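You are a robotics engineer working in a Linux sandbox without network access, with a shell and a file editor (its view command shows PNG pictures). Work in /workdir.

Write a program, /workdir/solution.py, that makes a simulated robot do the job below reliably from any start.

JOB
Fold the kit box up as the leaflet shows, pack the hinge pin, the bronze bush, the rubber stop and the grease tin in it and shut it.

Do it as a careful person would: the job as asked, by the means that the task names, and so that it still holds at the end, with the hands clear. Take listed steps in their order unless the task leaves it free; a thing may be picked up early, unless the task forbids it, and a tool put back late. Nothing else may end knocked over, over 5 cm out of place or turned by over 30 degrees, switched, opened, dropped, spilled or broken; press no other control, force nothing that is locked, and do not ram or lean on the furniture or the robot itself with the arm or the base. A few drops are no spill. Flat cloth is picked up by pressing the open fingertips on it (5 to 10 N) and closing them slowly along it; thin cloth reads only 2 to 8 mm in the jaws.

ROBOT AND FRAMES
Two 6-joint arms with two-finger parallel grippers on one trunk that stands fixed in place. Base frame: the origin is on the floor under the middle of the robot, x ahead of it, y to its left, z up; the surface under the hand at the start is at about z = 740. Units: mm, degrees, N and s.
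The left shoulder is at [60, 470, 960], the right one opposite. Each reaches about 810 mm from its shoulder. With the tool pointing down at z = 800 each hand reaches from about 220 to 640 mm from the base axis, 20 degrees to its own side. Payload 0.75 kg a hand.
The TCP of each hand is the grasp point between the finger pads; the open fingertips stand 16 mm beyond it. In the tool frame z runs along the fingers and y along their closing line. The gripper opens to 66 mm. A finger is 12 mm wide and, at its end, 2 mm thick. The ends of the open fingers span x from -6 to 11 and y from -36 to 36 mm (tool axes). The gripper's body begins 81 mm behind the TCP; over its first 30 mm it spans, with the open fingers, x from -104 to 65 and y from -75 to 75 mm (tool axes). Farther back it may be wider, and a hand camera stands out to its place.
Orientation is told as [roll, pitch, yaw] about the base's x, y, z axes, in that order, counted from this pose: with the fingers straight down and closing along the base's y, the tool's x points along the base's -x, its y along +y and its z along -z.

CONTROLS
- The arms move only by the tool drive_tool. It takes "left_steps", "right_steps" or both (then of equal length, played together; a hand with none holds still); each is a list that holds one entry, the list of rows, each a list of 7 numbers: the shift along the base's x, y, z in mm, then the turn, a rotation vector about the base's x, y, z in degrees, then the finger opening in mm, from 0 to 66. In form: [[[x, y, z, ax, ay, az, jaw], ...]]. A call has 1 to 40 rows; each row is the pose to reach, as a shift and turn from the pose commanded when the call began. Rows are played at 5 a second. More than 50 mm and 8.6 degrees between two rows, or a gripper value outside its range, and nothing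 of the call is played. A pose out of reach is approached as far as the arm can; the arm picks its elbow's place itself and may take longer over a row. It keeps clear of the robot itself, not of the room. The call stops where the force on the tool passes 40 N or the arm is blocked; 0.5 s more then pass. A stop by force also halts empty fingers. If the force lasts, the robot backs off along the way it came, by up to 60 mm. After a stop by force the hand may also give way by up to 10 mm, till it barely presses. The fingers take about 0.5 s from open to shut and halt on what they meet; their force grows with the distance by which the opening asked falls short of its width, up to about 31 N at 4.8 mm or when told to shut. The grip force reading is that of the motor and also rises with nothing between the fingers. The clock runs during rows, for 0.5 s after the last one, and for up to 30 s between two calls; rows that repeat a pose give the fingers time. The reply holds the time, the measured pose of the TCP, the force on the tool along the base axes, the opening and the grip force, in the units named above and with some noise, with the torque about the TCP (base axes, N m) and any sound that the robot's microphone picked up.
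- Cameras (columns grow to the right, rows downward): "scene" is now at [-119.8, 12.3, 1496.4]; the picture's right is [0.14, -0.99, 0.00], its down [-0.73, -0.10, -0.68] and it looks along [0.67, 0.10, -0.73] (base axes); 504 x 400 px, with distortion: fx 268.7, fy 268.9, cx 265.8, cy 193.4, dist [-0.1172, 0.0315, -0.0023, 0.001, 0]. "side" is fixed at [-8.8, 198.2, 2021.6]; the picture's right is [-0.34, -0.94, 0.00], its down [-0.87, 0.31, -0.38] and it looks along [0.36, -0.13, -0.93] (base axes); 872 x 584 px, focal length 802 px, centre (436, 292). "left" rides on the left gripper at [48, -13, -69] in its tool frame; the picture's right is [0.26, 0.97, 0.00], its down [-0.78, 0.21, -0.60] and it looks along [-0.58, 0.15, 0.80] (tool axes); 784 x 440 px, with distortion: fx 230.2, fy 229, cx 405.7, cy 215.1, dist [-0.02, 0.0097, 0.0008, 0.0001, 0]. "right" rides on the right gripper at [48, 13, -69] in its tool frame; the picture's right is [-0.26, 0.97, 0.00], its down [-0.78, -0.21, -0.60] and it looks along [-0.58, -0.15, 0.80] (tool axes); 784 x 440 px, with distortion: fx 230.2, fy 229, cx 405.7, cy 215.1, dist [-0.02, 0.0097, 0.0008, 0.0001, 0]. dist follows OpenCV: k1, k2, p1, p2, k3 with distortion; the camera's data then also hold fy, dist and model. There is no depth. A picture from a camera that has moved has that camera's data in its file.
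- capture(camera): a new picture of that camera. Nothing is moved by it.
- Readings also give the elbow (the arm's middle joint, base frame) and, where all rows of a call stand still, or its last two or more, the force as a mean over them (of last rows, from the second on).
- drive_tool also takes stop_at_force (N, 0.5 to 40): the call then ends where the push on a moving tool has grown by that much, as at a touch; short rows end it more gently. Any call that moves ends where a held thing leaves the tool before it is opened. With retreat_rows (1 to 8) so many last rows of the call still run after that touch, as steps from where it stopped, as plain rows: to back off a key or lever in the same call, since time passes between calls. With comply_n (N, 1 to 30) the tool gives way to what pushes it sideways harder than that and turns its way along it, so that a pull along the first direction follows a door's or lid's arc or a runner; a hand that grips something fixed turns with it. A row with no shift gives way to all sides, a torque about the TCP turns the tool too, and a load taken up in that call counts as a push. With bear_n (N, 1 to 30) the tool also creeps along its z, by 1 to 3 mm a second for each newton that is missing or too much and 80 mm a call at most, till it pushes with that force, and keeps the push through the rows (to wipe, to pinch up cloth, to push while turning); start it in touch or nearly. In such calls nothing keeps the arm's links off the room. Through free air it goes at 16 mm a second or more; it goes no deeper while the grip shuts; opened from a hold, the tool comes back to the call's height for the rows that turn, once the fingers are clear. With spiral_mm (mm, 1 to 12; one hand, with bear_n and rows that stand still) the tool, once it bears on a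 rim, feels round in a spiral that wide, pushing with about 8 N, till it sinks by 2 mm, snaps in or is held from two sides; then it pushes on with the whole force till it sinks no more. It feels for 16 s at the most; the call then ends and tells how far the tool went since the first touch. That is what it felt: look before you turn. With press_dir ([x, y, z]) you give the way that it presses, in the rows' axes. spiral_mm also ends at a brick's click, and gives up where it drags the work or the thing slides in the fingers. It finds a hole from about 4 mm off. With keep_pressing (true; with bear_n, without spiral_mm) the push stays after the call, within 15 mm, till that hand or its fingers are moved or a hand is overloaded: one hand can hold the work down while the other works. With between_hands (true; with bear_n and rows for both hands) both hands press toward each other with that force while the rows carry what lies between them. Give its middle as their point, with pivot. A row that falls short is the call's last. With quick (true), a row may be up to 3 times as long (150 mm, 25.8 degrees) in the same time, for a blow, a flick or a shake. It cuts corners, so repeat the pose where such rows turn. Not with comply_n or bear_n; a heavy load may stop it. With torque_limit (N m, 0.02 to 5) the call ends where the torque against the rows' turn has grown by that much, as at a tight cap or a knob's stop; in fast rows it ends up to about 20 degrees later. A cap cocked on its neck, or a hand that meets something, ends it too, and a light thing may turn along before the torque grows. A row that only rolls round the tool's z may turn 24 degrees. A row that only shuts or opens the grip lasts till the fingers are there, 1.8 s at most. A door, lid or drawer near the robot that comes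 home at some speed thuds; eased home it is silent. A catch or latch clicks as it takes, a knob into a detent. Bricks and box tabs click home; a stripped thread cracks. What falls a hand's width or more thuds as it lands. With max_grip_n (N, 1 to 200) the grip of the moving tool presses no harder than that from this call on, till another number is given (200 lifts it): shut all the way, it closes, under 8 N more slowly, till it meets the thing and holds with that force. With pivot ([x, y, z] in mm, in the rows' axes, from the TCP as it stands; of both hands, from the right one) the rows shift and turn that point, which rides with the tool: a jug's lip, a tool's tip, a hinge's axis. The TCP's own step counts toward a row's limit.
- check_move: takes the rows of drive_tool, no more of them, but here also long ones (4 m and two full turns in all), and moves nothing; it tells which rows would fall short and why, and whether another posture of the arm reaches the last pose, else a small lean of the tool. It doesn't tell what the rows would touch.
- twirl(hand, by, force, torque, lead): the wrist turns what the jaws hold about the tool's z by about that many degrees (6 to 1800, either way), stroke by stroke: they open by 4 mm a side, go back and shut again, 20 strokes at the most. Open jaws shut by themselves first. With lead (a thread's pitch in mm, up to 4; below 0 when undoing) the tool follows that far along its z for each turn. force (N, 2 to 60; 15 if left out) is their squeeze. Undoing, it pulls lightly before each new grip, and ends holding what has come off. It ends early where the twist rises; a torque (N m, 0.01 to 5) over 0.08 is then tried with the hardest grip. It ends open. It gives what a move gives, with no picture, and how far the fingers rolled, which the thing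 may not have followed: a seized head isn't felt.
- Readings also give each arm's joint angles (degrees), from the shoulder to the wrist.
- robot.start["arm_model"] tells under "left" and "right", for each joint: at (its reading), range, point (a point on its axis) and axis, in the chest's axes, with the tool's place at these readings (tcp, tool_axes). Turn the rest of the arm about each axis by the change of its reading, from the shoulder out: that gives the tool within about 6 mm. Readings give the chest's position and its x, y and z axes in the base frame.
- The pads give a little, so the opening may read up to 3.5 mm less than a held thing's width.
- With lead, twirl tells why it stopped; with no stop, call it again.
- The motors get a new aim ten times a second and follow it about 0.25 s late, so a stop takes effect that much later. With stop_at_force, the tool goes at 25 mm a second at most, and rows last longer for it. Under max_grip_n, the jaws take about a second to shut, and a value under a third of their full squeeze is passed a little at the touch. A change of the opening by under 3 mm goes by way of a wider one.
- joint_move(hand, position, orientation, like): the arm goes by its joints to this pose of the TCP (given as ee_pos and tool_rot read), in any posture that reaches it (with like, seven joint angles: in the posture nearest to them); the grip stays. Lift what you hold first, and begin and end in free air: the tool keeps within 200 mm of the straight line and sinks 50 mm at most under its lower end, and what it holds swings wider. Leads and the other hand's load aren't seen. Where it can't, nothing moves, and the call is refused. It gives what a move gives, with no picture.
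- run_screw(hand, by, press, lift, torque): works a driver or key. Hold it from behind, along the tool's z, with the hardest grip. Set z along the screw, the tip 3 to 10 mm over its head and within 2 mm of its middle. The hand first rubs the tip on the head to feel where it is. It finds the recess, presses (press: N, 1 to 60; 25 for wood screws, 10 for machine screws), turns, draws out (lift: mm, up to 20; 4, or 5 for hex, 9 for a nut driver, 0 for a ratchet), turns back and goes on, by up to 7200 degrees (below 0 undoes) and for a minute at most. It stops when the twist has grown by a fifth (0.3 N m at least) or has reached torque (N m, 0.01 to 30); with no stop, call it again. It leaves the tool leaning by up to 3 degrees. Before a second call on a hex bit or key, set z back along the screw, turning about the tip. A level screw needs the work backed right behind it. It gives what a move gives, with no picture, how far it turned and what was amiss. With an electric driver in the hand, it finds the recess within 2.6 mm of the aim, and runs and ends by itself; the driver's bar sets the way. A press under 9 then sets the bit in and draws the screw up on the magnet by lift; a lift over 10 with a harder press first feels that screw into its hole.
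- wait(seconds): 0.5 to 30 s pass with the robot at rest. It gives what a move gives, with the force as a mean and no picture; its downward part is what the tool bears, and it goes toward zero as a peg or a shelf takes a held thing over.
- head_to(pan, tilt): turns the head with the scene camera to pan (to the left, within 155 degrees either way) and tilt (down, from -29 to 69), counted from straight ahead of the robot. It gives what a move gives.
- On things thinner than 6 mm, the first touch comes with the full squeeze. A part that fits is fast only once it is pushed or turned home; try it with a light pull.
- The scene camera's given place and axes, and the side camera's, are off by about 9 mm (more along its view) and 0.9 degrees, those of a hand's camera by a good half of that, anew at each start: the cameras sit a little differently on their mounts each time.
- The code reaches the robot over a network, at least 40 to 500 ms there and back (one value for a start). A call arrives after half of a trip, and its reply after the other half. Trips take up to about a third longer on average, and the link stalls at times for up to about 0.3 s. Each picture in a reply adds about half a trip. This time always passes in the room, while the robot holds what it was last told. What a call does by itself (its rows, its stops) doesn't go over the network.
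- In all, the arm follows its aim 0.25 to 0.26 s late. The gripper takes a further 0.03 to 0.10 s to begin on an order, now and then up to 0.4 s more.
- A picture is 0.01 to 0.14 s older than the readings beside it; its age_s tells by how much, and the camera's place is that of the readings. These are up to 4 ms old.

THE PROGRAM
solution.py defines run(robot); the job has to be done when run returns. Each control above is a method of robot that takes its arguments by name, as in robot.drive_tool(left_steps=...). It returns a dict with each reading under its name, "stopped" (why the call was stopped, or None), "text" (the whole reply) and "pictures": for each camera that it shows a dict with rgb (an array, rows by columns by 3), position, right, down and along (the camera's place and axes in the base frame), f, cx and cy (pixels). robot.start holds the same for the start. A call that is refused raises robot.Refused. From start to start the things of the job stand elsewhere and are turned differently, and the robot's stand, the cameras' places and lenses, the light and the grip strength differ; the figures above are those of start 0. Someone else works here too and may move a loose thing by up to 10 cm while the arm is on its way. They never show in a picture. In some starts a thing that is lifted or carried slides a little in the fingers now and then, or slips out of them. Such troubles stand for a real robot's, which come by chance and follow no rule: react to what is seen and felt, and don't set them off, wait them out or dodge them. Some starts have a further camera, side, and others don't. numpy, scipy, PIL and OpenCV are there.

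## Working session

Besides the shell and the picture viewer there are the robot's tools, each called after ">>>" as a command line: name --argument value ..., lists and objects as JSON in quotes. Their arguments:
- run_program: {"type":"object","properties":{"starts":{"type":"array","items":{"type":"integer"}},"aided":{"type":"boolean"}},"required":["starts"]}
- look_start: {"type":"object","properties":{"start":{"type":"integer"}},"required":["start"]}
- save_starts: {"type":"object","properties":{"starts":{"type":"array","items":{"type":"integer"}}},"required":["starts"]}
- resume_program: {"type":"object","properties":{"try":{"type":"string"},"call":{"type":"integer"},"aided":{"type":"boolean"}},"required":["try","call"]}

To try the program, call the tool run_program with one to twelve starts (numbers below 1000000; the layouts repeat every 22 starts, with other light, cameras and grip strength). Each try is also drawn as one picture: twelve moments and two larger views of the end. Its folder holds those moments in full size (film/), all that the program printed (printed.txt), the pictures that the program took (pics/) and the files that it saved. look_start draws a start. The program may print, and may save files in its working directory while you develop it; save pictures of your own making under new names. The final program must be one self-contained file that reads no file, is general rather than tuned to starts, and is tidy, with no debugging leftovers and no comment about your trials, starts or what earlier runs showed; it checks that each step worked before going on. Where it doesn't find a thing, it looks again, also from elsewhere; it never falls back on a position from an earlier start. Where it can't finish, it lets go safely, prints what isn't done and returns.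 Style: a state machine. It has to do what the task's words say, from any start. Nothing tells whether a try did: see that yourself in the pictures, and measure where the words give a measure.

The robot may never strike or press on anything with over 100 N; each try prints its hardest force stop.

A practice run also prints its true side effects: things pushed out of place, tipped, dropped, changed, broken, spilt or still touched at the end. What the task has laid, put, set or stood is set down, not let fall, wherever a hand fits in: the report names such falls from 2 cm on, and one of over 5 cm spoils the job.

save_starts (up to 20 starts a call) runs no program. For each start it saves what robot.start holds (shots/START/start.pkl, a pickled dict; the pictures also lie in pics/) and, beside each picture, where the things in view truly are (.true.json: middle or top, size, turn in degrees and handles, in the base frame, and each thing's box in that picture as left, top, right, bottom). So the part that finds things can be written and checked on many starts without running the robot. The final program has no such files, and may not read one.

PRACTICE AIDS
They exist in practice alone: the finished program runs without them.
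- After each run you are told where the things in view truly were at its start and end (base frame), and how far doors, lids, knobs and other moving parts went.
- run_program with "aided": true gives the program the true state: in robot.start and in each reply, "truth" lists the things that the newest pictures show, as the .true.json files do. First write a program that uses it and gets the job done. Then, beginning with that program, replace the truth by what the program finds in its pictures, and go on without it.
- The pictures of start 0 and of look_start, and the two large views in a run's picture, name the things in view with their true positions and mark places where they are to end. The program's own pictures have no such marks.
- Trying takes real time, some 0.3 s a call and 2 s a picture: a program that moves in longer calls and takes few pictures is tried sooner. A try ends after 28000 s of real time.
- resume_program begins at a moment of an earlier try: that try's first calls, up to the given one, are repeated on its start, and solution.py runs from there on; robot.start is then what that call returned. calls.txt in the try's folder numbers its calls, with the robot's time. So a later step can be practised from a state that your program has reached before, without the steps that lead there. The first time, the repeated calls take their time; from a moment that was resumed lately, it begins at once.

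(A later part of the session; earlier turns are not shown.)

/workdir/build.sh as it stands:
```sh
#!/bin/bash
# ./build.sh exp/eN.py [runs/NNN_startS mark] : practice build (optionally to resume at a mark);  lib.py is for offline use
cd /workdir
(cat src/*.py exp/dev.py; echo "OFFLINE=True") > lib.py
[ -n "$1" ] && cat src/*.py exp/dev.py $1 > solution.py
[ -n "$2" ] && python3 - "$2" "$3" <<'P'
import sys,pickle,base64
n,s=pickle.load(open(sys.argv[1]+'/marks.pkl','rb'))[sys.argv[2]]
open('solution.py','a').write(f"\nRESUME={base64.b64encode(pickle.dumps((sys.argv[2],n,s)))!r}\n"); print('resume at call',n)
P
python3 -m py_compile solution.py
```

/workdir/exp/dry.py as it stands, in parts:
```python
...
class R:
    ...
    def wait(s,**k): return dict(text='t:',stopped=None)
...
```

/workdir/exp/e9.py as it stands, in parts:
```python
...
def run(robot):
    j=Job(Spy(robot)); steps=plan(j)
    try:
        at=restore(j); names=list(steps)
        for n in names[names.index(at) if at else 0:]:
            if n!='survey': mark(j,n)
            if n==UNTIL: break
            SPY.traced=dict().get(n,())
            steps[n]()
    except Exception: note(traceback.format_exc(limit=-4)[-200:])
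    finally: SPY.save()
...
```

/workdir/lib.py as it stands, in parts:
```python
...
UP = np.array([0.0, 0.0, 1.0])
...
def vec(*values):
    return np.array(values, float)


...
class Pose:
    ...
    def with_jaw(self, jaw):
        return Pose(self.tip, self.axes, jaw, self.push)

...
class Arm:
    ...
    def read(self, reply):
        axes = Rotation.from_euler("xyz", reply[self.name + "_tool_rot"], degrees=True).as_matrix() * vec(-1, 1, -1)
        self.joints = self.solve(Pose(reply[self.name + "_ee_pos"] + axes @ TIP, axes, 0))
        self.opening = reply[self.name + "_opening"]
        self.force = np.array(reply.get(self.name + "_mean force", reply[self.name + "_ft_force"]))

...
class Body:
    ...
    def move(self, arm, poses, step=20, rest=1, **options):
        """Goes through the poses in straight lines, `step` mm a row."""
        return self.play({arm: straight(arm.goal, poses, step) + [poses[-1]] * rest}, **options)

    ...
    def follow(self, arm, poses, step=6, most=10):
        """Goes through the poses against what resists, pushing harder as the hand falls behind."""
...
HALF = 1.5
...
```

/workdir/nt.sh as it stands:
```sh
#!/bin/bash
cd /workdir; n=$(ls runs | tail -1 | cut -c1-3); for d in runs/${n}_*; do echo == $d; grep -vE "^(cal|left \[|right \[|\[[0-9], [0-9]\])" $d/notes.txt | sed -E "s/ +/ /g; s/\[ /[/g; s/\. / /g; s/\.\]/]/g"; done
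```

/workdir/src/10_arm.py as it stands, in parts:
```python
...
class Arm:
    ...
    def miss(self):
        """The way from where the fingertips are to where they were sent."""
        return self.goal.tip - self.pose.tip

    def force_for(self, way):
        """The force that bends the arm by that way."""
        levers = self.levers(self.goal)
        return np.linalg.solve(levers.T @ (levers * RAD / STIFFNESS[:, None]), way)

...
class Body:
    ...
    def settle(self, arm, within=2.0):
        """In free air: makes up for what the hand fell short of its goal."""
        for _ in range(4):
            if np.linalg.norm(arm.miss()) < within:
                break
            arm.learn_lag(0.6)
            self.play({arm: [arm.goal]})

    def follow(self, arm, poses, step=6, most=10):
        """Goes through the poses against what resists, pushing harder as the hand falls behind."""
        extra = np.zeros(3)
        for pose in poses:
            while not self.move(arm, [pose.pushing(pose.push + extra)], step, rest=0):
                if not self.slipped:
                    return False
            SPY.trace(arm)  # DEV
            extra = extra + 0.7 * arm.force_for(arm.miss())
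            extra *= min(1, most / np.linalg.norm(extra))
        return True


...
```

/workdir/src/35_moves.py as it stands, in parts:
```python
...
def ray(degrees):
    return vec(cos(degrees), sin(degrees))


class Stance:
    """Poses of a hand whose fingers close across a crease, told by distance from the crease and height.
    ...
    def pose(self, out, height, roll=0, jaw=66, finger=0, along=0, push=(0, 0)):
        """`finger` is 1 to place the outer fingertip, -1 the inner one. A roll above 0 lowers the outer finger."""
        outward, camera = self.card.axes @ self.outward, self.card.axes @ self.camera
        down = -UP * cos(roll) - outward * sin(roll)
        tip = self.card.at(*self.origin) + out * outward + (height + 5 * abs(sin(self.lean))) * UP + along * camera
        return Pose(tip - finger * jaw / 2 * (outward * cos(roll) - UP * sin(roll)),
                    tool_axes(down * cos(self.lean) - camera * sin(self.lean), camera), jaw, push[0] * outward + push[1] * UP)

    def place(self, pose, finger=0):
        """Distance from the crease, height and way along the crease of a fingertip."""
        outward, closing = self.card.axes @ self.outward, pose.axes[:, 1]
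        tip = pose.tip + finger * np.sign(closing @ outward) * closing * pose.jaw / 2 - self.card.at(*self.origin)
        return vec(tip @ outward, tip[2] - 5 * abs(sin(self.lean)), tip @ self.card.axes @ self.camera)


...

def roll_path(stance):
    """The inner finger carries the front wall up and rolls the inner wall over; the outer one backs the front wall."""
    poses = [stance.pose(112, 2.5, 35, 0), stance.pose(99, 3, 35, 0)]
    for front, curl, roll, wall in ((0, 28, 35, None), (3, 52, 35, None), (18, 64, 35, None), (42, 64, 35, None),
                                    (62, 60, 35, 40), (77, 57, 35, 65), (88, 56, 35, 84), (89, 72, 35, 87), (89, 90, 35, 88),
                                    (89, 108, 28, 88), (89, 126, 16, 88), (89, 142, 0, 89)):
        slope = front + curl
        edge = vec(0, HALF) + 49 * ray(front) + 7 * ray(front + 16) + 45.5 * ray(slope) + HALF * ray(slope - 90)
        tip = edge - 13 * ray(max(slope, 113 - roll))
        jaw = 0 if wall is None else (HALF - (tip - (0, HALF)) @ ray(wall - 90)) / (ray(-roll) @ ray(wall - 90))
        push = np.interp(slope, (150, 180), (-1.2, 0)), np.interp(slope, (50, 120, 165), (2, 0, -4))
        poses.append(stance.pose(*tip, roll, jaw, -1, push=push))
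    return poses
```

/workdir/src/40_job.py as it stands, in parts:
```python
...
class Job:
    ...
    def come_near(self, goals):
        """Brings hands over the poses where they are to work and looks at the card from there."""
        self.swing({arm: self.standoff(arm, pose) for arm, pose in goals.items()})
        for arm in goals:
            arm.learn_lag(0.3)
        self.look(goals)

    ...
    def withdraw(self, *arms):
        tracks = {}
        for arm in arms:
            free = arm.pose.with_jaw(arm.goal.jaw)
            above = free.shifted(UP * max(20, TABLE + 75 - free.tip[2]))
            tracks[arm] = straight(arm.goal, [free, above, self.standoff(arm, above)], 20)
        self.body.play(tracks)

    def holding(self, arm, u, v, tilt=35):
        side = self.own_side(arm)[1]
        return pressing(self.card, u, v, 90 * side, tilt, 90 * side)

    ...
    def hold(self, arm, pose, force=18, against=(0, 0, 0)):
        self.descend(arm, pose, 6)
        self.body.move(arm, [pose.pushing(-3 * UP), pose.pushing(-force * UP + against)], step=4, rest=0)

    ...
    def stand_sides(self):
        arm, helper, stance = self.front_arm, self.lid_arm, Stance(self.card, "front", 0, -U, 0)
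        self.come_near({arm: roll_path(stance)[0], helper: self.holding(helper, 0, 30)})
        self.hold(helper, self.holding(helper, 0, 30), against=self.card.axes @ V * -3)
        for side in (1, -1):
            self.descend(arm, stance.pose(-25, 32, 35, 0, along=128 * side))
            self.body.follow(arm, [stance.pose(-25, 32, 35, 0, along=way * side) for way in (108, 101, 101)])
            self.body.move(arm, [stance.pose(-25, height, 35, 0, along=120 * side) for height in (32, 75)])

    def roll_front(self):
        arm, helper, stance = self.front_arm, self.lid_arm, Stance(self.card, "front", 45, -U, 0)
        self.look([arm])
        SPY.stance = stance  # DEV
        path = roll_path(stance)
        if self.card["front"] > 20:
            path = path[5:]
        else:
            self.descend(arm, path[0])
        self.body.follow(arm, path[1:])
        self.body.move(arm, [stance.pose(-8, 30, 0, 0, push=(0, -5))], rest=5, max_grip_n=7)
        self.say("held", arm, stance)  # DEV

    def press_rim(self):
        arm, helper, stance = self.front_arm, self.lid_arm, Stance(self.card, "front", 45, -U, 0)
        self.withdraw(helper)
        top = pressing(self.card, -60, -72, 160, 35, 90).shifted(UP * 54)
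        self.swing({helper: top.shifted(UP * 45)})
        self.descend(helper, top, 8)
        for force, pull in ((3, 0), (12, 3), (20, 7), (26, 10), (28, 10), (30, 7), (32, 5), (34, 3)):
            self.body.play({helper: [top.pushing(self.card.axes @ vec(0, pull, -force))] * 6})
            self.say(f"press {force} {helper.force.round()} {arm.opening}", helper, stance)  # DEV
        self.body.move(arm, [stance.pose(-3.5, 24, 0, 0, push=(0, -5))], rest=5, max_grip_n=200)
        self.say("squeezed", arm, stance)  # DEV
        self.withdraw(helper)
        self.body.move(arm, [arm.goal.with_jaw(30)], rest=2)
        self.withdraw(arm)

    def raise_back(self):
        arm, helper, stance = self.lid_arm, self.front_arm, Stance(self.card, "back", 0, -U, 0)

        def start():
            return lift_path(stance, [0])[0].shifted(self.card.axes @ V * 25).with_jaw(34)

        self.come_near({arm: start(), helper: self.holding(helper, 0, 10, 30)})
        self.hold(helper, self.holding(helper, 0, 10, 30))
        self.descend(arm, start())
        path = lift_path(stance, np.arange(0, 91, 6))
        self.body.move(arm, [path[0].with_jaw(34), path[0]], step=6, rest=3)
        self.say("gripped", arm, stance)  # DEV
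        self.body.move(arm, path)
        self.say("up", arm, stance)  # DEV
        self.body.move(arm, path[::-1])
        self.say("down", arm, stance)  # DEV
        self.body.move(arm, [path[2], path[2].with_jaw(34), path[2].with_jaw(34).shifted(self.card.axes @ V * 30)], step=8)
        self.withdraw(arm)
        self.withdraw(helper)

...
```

>>> resume_program --try "032_start10" --call 348 --aided true

```text
start 10: the program ran to its end; ended at 685 s after 26 calls; force stops 0; side effects: kit box front is still touched; kit box inner is still touched; picture: runs/036_start10/film.png
truly, at the start (base frame, mm): kit box middle [398.0, -78.0, 741.0], turned -6.0 degrees; hinge pin middle [347.0, -432.0, 750.0], turned -134.0 degrees; kit box inside top [398.0, -76.0, 743.0], turned -6.0 degrees; bronze bush middle [675.0, -194.0, 750.0], turned -173.0 degrees; rubber stop middle [344.0, 301.0, 750.0], turned -116.0 degrees; grease tin middle [472.0, 345.0, 750.0], turned 21.0 degrees; kit box left lid wing middle [314.0, 132.0, 741.0], turned to 0.0 degrees (shut 90.0, open 0.0); kit box lid middle [419.0, 118.0, 741.0], turned to 0.0 degrees (shut 90.0, open 0.0); kit box left back ear middle [293.0, 34.0, 741.0], turned to 0.0 degrees (shut 90.0, open 0.0); kit box back wall middle [409.0, 23.0, 741.0], turned to -0.0 degrees (shut 90.0, open 0.0); kit box lid flap middle [428.0, 209.0, 741.0], turned to 0.0 degrees (shut 90.0, open 0.0); kit box left front ear middle [272.0, -168.0, 741.0], turned to -0.0 degrees (shut 90.0, open 0.0); kit box front wall middle [388.0, -179.0, 741.0], turned to -0.0 degrees (shut 90.0, open 0.0); kit box wall top middle [385.0, -206.0, 741.0], turned to -0.0 degrees (shut 90.0, open 0.0); kit box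 left side middle [283.0, -66.0, 741.0], turned to 0.0 degrees (shut 90.0, open 0.0); kit box inner wall middle [382.0, -234.0, 741.0], turned to -0.0 degrees (shut 90.0, open 0.0)
truly, at the end (base frame, mm): kit box middle [417.0, -93.0, 788.0], turned 1.0 degrees; hinge pin middle [347.0, -432.0, 750.0], turned -134.0 degrees; kit box inside top [417.0, -91.0, 789.0], turned 1.0 degrees; bronze bush middle [675.0, -194.0, 750.0], turned -173.0 degrees; rubber stop middle [343.0, 302.0, 750.0], turned -120.0 degrees; grease tin middle [472.0, 345.0, 750.0], turned 21.0 degrees; kit box right front ear middle [481.0, -159.0, 829.0], turned to 89.0 degrees (shut 90.0, open 0.0); kit box wall top middle [417.0, -162.0, 856.0], turned to 20.2 degrees (shut 90.0, open 0.0); kit box inner wall middle [417.0, -143.0, 842.0], turned to 108.1 degrees (shut 90.0, open 0.0); kit box front wall middle [417.0, -166.0, 829.0], turned to 83.5 degrees (shut 90.0, open 0.0); kit box left back ear middle [351.0, -15.0, 797.0], turned to 86.4 degrees (shut 90.0, open 0.0); kit box right side middle [509.0, -87.0, 812.0], turned to 87.8 degrees (shut 90.0, open 0.0); kit box back wall middle [416.0, 6.0, 767.0], turned to 2.0 degrees (shut 90.0, open 0.0); kit box left front ear middle [354.0, -161.0, 829.0], turned to 89.0 degrees (shut 90.0, open 0.0); kit box right back ear middle [481.0, -13.0, 797.0], turned to 84.2 degrees (shut 90.0, open 0.0); kit box left side middle [324.0, -89.0, 812.0], turned to 87.8 degrees (shut 90.0, open 0.0)
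truly, parts that move: kit box left lid wing turns from 90 (shut) to 0 (open) degrees: 0 at the start, 0 to 0 on the way, 0 at the end; kit box lid turns from 90 (shut) to 0 (open) degrees: 0 at the start, -0.2 to 0 on the way, -0.2 at the end; kit box left back ear turns from 90 (shut) to 0 (open) degrees: 0 at the start, 0 to 86.7 on the way, 86.4 at the end; kit box back wall turns from 90 (shut) to 0 (open) degrees: -0 at the start, -0 to 2 on the way, 2 at the end; kit box lid flap turns from 90 (shut) to 0 (open) degrees: 0 at the start, 0 to 0 on the way, 0 at the end; kit box left front ear turns from 90 (shut) to 0 (open) degrees: -0 at the start, -0 to 90.1 on the way, 89 at the end; kit box front wall turns from 90 (shut) to 0 (open) degrees: -0 at the start, -0 to 90.5 on the way, 83.5 at the end; kit box wall top turns from 90 (shut) to 0 (open) degrees: -0 at the start, -0 to 34 on the way, 20.2 at the end
```

```bash
cd /workdir && ./nt.sh
```

```text
== runs/036_start10
== roll @348 t=0 #348 box 419,-33,0 fbe=84 ffe=85 fs=86 front=42 inner=29 nbe=87 nfe=87 ns=90 rim=4
held [-21 29 1] j24 m[1 -1 1] #359 box 419,-33,0 ffe=90 front=90 inner=128 nfe=90 rim=16
== rim @359 t=651.3 #359 box 419,-33,0 fbe=84 ffe=90 fs=86 front=90 inner=128 nbe=87 nfe=90 ns=90 rim=16
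press 3 [1 -1 5] 22.4 [-10 51 105] j0 m[-0 -6 7] #363 box 418,-34,1 inner=130
press 12 [0 -2 4] 22.4 [-28 33 97] j0 m[-8 -24 25] #364 box 418,-34,1 
press 20 [0 -0 9] 22.1 [-48 19 84] j0 m[-21 -44 39] #365 box 418,-34,1 ns=87
press 26 [4 -8 10] 22.1 [-60 10 77] j0 m[-28 -56 48] #366 box 418,-33,1 
press 28 [3 -4 12] 22.1 [-60 10 77] j0 m[-28 -56 48] #367 box 418,-33,1 
press 30 [2 2 17] 22.1 [-60 10 77] j0 m[-28 -56 48] #368 box 418,-33,1 
press 32 [5 -2 18] 22.1 [-60 10 77] j0 m[-28 -55 48] #369 box 418,-33,1 
press 34 [4 5 21] 22.1 [-60 10 77] j0 m[-28 -55 48] #370 box 418,-33,1 
squeezed [-15 28 2] j16 m[2 -3 -4] #371 box 418,-33,1 fs=88 inner=129 rim=28
== back @374 t=684.9 #374 box 417,-93,1 TILT 12 back=2 fbe=84 ffe=89 fs=88 front=84 inner=108 nbe=86 nfe=89 ns=88 rim=20
```

```bash
cd /workdir && python3 - <<'P'
s=open('src/35_moves.py').read()
s=s.replace("(89, 108, 28, 88), (89, 126, 16, 88), (89, 142, 0, 89)):","(89, 108, 35, 88), (89, 126, 35, 88), (89, 140, 35, 89)):")
open('src/35_moves.py','w').write(s)
s=open('src/40_job.py').read()
a=s.index("        self.body.move(arm, [stance.pose(-8, 30"); b=s.index("    def raise_back")
s=s[:a]+'''
    def press_rim(self):
        arm, helper, stance = self.front_arm, self.lid_arm, Stance(self.card, "front", 0, -U, 0)
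        height = stance.place(arm.pose, 1)[1]
        for roll in (35, 28, 21, 14, 7, 0, -7, -14):
            self.body.follow(arm, [stance.pose(1.5, height, roll, arm.opening, 1, push=(0, -8)).with_jaw(0)])
            self.body.wait(1)
            self.say(f"roll {roll}", arm, stance)  # DEV
        self.body.wait(5)
        self.say("later", arm, stance)  # DEV
        self.body.move(arm, [stance.pose(0, 30, 10, 66), stance.pose(15, 75, 20, 66)], rest=2)
        self.withdraw(arm)
        self.withdraw(helper)

'''+s[b:]
s=s.replace('''"front", 45, -U, 0)''','''"front", 0, -U, 0)''')
open('src/40_job.py','w').write(s)
P
./build.sh exp/e9.py runs/032_start10 roll;  python3 exp/dry.py exp/e9.py up roll rim | grep -v ^drag
```

```text
resume at call 348
up  room 14 plinth 47 table 40 card 13 hands 85
roll  room 23 plinth 175 table 39 card 49 hands 79
rim roll 35 room 17 plinth 175 table 40 card 17 hands 6 r[0, -78, 16]
```

```bash
cd /workdir && python3 - <<'P'
s=open('src/40_job.py').read()
s=s.replace('''        self.look([arm])
        SPY.stance = stance  # DEV
''','''        self.withdraw(helper); self.hold(helper, self.holding(helper, 0, 60, 38), against=self.card.axes @ V * -2)  # DEV
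        self.look([arm])
        SPY.stance = stance  # DEV
''')
open('src/40_job.py','w').write(s)
P
./build.sh exp/e9.py runs/032_start10 roll;  python3 exp/dry.py exp/e9.py up roll rim | grep -v ^drag
```

```text
resume at call 348
up  room 14 plinth 47 table 40 card 13 hands 85
roll  room 21 plinth 175 table 34 card 13 hands 92
rim roll 35 room 17 plinth 175 table 34 card 31 hands 36
```

>>> resume_program --try "032_start10" --call 348 --aided true

```text
start 10: the program ran to its end; ended at 693 s after 35 calls; force stops 0; side effects: none; picture: runs/037_start10/film.png
truly, at the start (base frame, mm): kit box middle [398.0, -78.0, 741.0], turned -6.0 degrees; hinge pin middle [347.0, -432.0, 750.0], turned -134.0 degrees; kit box inside top [398.0, -76.0, 743.0], turned -6.0 degrees; bronze bush middle [675.0, -194.0, 750.0], turned -173.0 degrees; rubber stop middle [344.0, 301.0, 750.0], turned -116.0 degrees; grease tin middle [472.0, 345.0, 750.0], turned 21.0 degrees; kit box left lid wing middle [314.0, 132.0, 741.0], turned to 0.0 degrees (shut 90.0, open 0.0); kit box lid middle [419.0, 118.0, 741.0], turned to 0.0 degrees (shut 90.0, open 0.0); kit box left back ear middle [293.0, 34.0, 741.0], turned to 0.0 degrees (shut 90.0, open 0.0); kit box back wall middle [409.0, 23.0, 741.0], turned to -0.0 degrees (shut 90.0, open 0.0); kit box lid flap middle [428.0, 209.0, 741.0], turned to 0.0 degrees (shut 90.0, open 0.0); kit box left front ear middle [272.0, -168.0, 741.0], turned to -0.0 degrees (shut 90.0, open 0.0); kit box front wall middle [388.0, -179.0, 741.0], turned to -0.0 degrees (shut 90.0, open 0.0); kit box wall top middle [385.0, -206.0, 741.0], turned to -0.0 degrees (shut 90.0, open 0.0); kit box left side middle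 [283.0, -66.0, 741.0], turned to 0.0 degrees (shut 90.0, open 0.0); kit box inner wall middle [382.0, -234.0, 741.0], turned to -0.0 degrees (shut 90.0, open 0.0)
truly, at the end (base frame, mm): kit box middle [419.0, -32.0, 742.0], turned 2.0 degrees; hinge pin middle [347.0, -432.0, 750.0], turned -134.0 degrees; kit box inside top [419.0, -31.0, 743.0], turned 2.0 degrees; bronze bush middle [675.0, -194.0, 750.0], turned -173.0 degrees; rubber stop middle [341.0, 305.0, 750.0], turned -125.0 degrees; grease tin middle [472.0, 345.0, 750.0], turned 21.0 degrees; kit box wall top middle [423.0, -139.0, 784.0], turned to 33.5 degrees (shut 90.0, open 0.0); kit box inner wall middle [422.0, -116.0, 794.0], turned to 76.7 degrees (shut 90.0, open 0.0); kit box front wall middle [422.0, -124.0, 761.0], turned to 52.3 degrees (shut 90.0, open 0.0); kit box right back ear middle [482.0, 46.0, 767.0], turned to 84.3 degrees (shut 90.0, open 0.0); kit box right front ear middle [485.0, -106.0, 767.0], turned to 85.4 degrees (shut 90.0, open 0.0); kit box left front ear middle [360.0, -109.0, 766.0], turned to 87.7 degrees (shut 90.0, open 0.0); kit box back wall middle [415.0, 69.0, 742.0], turned to -0.0 degrees (shut 90.0, open 0.0); kit box left back ear middle [353.0, 40.0, 766.0], turned to 86.5 degrees (shut 90.0, open 0.0); kit box lid middle [412.0, 165.0, 741.0], turned to 0.0 degrees (shut 90.0, open 0.0); kit box right side middle [512.0, -29.0, 766.0], turned to 87.5 degrees (shut 90.0, open 0.0)
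truly, parts that move: kit box left lid wing turns from 90 (shut) to 0 (open) degrees: 0 at the start, 0 to 0 on the way, 0 at the end; kit box lid turns from 90 (shut) to 0 (open) degrees: 0 at the start, -0.1 to 0 on the way, 0 at the end; kit box left back ear turns from 90 (shut) to 0 (open) degrees: 0 at the start, 0 to 86.7 on the way, 86.5 at the end; kit box back wall turns from 90 (shut) to 0 (open) degrees: -0 at the start, -0.5 to 1.3 on the way, -0 at the end; kit box lid flap turns from 90 (shut) to 0 (open) degrees: 0 at the start, 0 to 0 on the way, 0 at the end; kit box left front ear turns from 90 (shut) to 0 (open) degrees: -0 at the start, -0 to 90 on the way, 87.7 at the end; kit box front wall turns from 90 (shut) to 0 (open) degrees: -0 at the start, -0 to 90.6 on the way, 52.3 at the end; kit box wall top turns from 90 (shut) to 0 (open) degrees: -0 at the start, -0 to 59.9 on the way, 33.5 at the end
```

```bash
cd /workdir && ./nt.sh
```

```text
== runs/037_start10
== roll @348 t=0 #348 box 419,-33,0 fbe=84 ffe=85 fs=86 front=42 inner=29 nbe=87 nfe=87 ns=90 rim=4
 !call 361: stopped in row 2 (right hand): the held thing left the tool; the commanded pose is now the measured one
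== rim @363 t=657.3 #363 box 419,-32,1 fbe=84 ffe=89 fs=85 front=88 inner=117 nbe=87 nfe=90 ns=90 rim=12
roll 35 [-17 33 0] j22 m[-0 4 3] #365 box 418,-33,0 front=90 inner=130 rim=19
roll 28 [-15 31 0] j19 m[0 1 -1] #367 box 417,-33,0 fs=87 rim=25
roll 21 [-14 29 1] j16 m[1 1 -3] #369 box 417,-31,0 rim=32
roll 14 [-13 28 1] j13 m[1 -0 -4] #371 box 417,-31,0 inner=127 rim=40
roll 7 [-10 26 1] j10 m[1 -0 -5] #373 box 417,-31,0 inner=125 rim=48
roll 0 [-8 25 0] j8 m[0 -1 -4] #375 box 418,-30,0 inner=122 rim=58
roll -7 [-9 25 -1] j9 m[-1 -2 -5] #377 box 419,-29,1 rim=59
roll -14 [-12 26 -4] j11 m[-4 -4 -8] #379 box 421,-27,2 TILT 1 inner=120
later [-12 26 -4] j11 m[-4 -4 -8] #380 box 421,-27,2 TILT 1 
== back @383 t=693.0 #383 box 419,-32,2 fbe=84 ffe=85 fs=88 front=52 inner=77 nbe=86 nfe=88 rim=34
```

```bash
cd /workdir
python3 - <<'P'
s=open('src/35_moves.py').read()
a=s.index("def roll_path")
s=s[:a]+'''def roll_pose(stance, front, rim, inner, lever, roll, wall=None, push=(0, 0)):
    """The inner finger on the inner wall, `lever` from its crease; the outer one behind a front wall at `wall` degrees."""
    slope = front + rim + inner
    edge = vec(0, HALF) + 49 * ray(front) + 7 * ray(front + rim) + 45.5 * ray(slope) + HALF * ray(slope - 90)
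    tip = edge - (45.5 - lever) * ray(max(slope, 113 - roll))
    jaw = 0 if wall is None else (HALF - (tip - (0, HALF)) @ ray(wall - 90)) / (ray(-roll) @ ray(wall - 90))
    return stance.pose(*tip, roll, jaw, -1, push=push)


def raise_path(stance):
    """The shut fingers get under the inner wall's edge and carry the front wall up."""
    return [stance.pose(112, 2.5, 35, 0), stance.pose(99, 3, 35, 0)] + [
        roll_pose(stance, front, 15, inner, 32, 35, None, (-1.2, lift)) for front, inner, lift in (
            (0, 13, 2), (3, 37, 2), (18, 49, 1), (42, 49, 0), (62, 45, 0), (77, 40, -1), (88, 36, -1))]


def roll_path(stance):
    """The inner finger pushes close to the rim and drags inward, so that the stiff rim folds before the inner wall."""
    return [roll_pose(stance, front, rim, inner, 12, roll, wall, (-inward, -down)) for front, rim, inner, roll, wall, inward, down in (
        (55, 5, 25, 40, None, 0, 0), (72, 8, 28, 40, 55, 2, 0), (88, 10, 32, 38, 75, 3, 2), (90, 14, 42, 35, 78, 7, 6),
        (90, 25, 48, 35, 78, 8, 9), (90, 40, 48, 35, 78, 7, 10), (90, 55, 48, 35, 80, 5, 10), (90, 70, 48, 35, 84, 3, 11),
        (90, 82, 50, 35, 88, 1, 12), (90, 90, 54, 35, 90, 0, 12))]
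'''
open('src/35_moves.py','w').write(s)
s=open('src/40_job.py').read()
a=s.index("        if self.card[\"front\"] > 20"); b=s.index("    def press_rim")
s=s[:a]+'''        self.body.move(arm, [stance.pose(62, 42, 40, 0)])
        self.body.settle(arm)
        self.body.follow(arm, path[:3])
        self.body.follow(arm, path[3:], only=UP)

'''+s[b:]
s=s.replace("self.come_near({arm: roll_path(stance)[0]","self.come_near({arm: raise_path(stance)[0]").replace("7, 0, -7, -14)","7, 0, -7)")
open('src/40_job.py','w').write(s)
s=open('src/10_arm.py').read()
s=s.replace("step=6, most=10):","step=6, most=10, only=1):").replace("0.7 * arm.force_for(arm.miss())","0.7 * arm.force_for(arm.miss() * only) * only")
open('src/10_arm.py','w').write(s)
s=open('exp/e9.py').read()
s=s.replace("dict().get","dict(roll=('front',)).get")
open('exp/e9.py','w').write(s)
P
./build.sh exp/e9.py runs/032_start10 roll
```

```text
resume at call 348
```

>>> resume_program --try "032_start10" --call 348 --aided true

```text
start 10: the program ran to its end; ended at 692 s after 37 calls; force stops 0; side effects: none; picture: runs/038_start10/film.png
truly, at the start (base frame, mm): kit box middle [398.0, -78.0, 741.0], turned -6.0 degrees; hinge pin middle [347.0, -432.0, 750.0], turned -134.0 degrees; kit box inside top [398.0, -76.0, 743.0], turned -6.0 degrees; bronze bush middle [675.0, -194.0, 750.0], turned -173.0 degrees; rubber stop middle [344.0, 301.0, 750.0], turned -116.0 degrees; grease tin middle [472.0, 345.0, 750.0], turned 21.0 degrees; kit box left lid wing middle [314.0, 132.0, 741.0], turned to 0.0 degrees (shut 90.0, open 0.0); kit box lid middle [419.0, 118.0, 741.0], turned to 0.0 degrees (shut 90.0, open 0.0); kit box left back ear middle [293.0, 34.0, 741.0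], turned to 0.0 degrees (shut 90.0, open 0.0); kit box back wall middle [409.0, 23.0, 741.0], turned to -0.0 degrees (shut 90.0, open 0.0); kit box lid flap middle [428.0, 209.0, 741.0], turned to 0.0 degrees (shut 90.0, open 0.0); kit box left front ear middle [272.0, -168.0, 741.0], turned to -0.0 degrees (shut 90.0, open 0.0); kit box front wall middle [388.0, -179.0, 741.0], turned to -0.0 degrees (shut 90.0, open 0.0); kit box wall top middle [385.0, -206.0, 741.0], turned to -0.0 degrees (shut 90.0, open 0.0); kit box left side middle [283.0, -66.0, 741.0], turned to 0.0 degrees (shut 90.0, open 0.0); kit box inner wall middle [382.0, -234.0, 741.0], turned to -0.0 degrees (shut 90.0, open 0.0)
truly, at the end (base frame, mm): kit box middle [427.0, -31.0, 741.0], turned 1.0 degrees; hinge pin middle [347.0, -432.0, 750.0], turned -134.0 degrees; kit box inside top [427.0, -29.0, 743.0], turned 1.0 degrees; bronze bush middle [675.0, -194.0, 750.0], turned -173.0 degrees; rubber stop middle [342.0, 303.0, 750.0], turned -122.0 degrees; grease tin middle [472.0, 345.0, 750.0], turned 21.0 degrees; kit box inner wall middle [430.0, -118.0, 797.0], turned to 79.8 degrees (shut 90.0, open 0.0); kit box wall top middle [430.0, -139.0, 784.0], turned to 22.0 degrees (shut 90.0, open 0.0); kit box front wall middle [430.0, -123.0, 761.0], turned to 52.1 degrees (shut 90.0, open 0.0); kit box right back ear middle [491.0, 47.0, 767.0], turned to 84.3 degrees (shut 90.0, open 0.0); kit box left front ear middle [367.0, -107.0, 766.0], turned to 87.8 degrees (shut 90.0, open 0.0); kit box right front ear middle [493.0, -105.0, 767.0], turned to 85.4 degrees (shut 90.0, open 0.0); kit box back wall middle [425.0, 70.0, 741.0], turned to -0.0 degrees (shut 90.0, open 0.0);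 kit box left back ear middle [362.0, 42.0, 766.0], turned to 86.5 degrees (shut 90.0, open 0.0); kit box lid middle [422.0, 166.0, 741.0], turned to 0.0 degrees (shut 90.0, open 0.0); kit box right side middle [520.0, -29.0, 766.0], turned to 87.5 degrees (shut 90.0, open 0.0)
truly, parts that move: kit box left lid wing turns from 90 (shut) to 0 (open) degrees: 0 at the start, 0 to 0 on the way, 0 at the end; kit box lid turns from 90 (shut) to 0 (open) degrees: 0 at the start, -0.1 to 0 on the way, 0 at the end; kit box left back ear turns from 90 (shut) to 0 (open) degrees: 0 at the start, 0 to 86.7 on the way, 86.5 at the end; kit box back wall turns from 90 (shut) to 0 (open) degrees: -0 at the start, -0.3 to 0.2 on the way, -0 at the end; kit box lid flap turns from 90 (shut) to 0 (open) degrees: 0 at the start, 0 to 0 on the way, 0 at the end; kit box left front ear turns from 90 (shut) to 0 (open) degrees: -0 at the start, -0 to 100.4 on the way, 87.8 at the end; kit box front wall turns from 90 (shut) to 0 (open) degrees: -0 at the start, -0 to 90.9 on the way, 52.1 at the end; kit box wall top turns from 90 (shut) to 0 (open) degrees: -0 at the start, -0 to 42 on the way, 22 at the end
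```

```bash
cd /workdir && ./nt.sh
```

```text
== runs/038_start10
== roll @348 t=0 #348 box 419,-33,0 fbe=84 ffe=85 fs=86 front=42 inner=29 nbe=87 nfe=87 ns=90 rim=4
  [36 58 -0] j0 m[-0 1 2] p[0 0 0] #356 box 419,-33,0 front=54
  [31 53 1] j28 m[1 -4 -4] p[-0 2 1] #357 box 419,-33,0 ffe=88 front=76 inner=30 nfe=89
  [12 52 2] j26 m[2 -3 -0] p[-0 2 -3] #358 box 418,-33,0 ffe=90 front=90 inner=36 rim=7
  [3 48 6] j27 m[6 -9 1] p[0 7 -6] #359 box 418,-33,0 inner=52 rim=15
  [1 43 7] j31 m[7 -10 1] p[0 8 -8] #360 box 418,-33,0 ffe=92 inner=61 nfe=94 rim=18
  [1 39 8] j34 m[9 -10 -0] p[0 7 -8] #361 box 418,-33,0 ffe=97 inner=67 nfe=100
  [1 32 8] j32 m[9 -7 3] p[0 5 -8] #362 box 418,-33,0 inner=87
 !call 363: stopped in row 1 (right hand): the held thing left the tool; the commanded pose is now the measured one
  [1 30 7] j29 m[7 -4 2] p[0 3 -7] #364 box 419,-32,1 ffe=90 inner=106 nfe=90 rim=11
 !call 365: stopped in row 1 (right hand): the held thing left the tool; the commanded pose is now the measured one
  [1 30 3] j25 m[3 -2 0] p[0 1 -6] #366 box 421,-31,1 front=87 inner=115
  [1 31 3] j22 m[3 -2 -1] p[0 0 -6] #367 box 422,-31,1 inner=122
== rim @367 t=660.0 #367 box 422,-31,1 fbe=84 ffe=89 fs=86 front=88 inner=122 nbe=87 nfe=90 ns=90 rim=12
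roll 35 [-14 41 3] j17 m[3 0 1] #369 box 422,-31,2 front=90 inner=134
roll 28 [-13 39 3] j14 m[3 -1 -2] #371 box 422,-31,1 fs=88 rim=17
roll 21 [-13 38 3] j13 m[3 -1 -3] #373 box 422,-31,1 rim=22
roll 14 [-12 37 2] j12 m[2 -2 -4] #375 box 423,-31,1 rim=27
roll 7 [-12 37 1] j11 m[1 -2 -5] #377 box 424,-30,1 inner=131 rim=32
roll 0 [-12 36 0] j11 m[-0 -3 -5] #379 box 425,-30,1 inner=129 rim=37
roll -7 [-12 35 -2] j11 m[-2 -3 -6] #381 box 427,-29,1 inner=128 rim=42
later [-12 35 -2] j11 m[-2 -3 -6] #382 box 427,-28,1 fs=90
== back @385 t=691.6 #385 box 427,-31,1 fbe=84 ffe=85 fs=88 front=52 inner=80 nbe=86 nfe=88 rim=22
```

```bash
cd /workdir && ls && wc -l src/*.py exp/*.py && cat build.sh nt.sh
```

```text
__pycache__
build.sh
exp
lib.py
nt.sh
pics
runs
shots
solution.py
src
start0
vw.py
    50 src/00_head.py
   256 src/10_arm.py
   165 src/20_card.py
    47 src/25_room.py
   229 src/30_sight.py
   105 src/35_moves.py
   272 src/40_job.py
    26 exp/a1.py
    10 exp/a2.py
    54 exp/base0.py
   107 exp/dev.py
    31 exp/dry.py
    24 exp/e1.py
    18 exp/e10.py
    19 exp/e11.py
    21 exp/e12.py
    21 exp/e2.py
    28 exp/e3.py
    38 exp/e4.py
    31 exp/e5.py
    34 exp/e6.py
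    40 exp/e7.py
    26 exp/e8.py
    54 exp/e9.py
    60 exp/flat.py
    38 exp/geo.py
    23 exp/k1.py
    29 exp/k2.py
    20 exp/k3.py
    26 exp/k4.py
    76 exp/kin.py
    22 exp/kin2.py
    27 exp/lay.py
    16 exp/t1.py
    50 exp/tips.py
  2093 total
#!/bin/bash
# ./build.sh exp/eN.py [runs/NNN_startS mark] : practice build (optionally to resume at a mark);  lib.py is for offline use
cd /workdir
(cat src/*.py exp/dev.py; echo "OFFLINE=True") > lib.py
[ -n "$1" ] && cat src/*.py exp/dev.py $1 > solution.py
[ -n "$2" ] && python3 - "$2" "$3" <<'P'
import sys,pickle,base64
n,s=pickle.load(open(sys.argv[1]+'/marks.pkl','rb'))[sys.argv[2]]
open('solution.py','a').write(f"\nRESUME={base64.b64encode(pickle.dumps((sys.argv[2],n,s)))!r}\n"); print('resume at call',n)
P
python3 -m py_compile solution.py
#!/bin/bash
cd /workdir; n=$(ls runs | tail -1 | cut -c1-3); for d in runs/${n}_*; do echo == $d; grep -vE "^(cal|left \[|right \[|\[[0-9], [0-9]\])" $d/notes.txt | sed -E "s/ +/ /g; s/\[ /[/g; s/\. / /g; s/\.\]/]/g"; done
```

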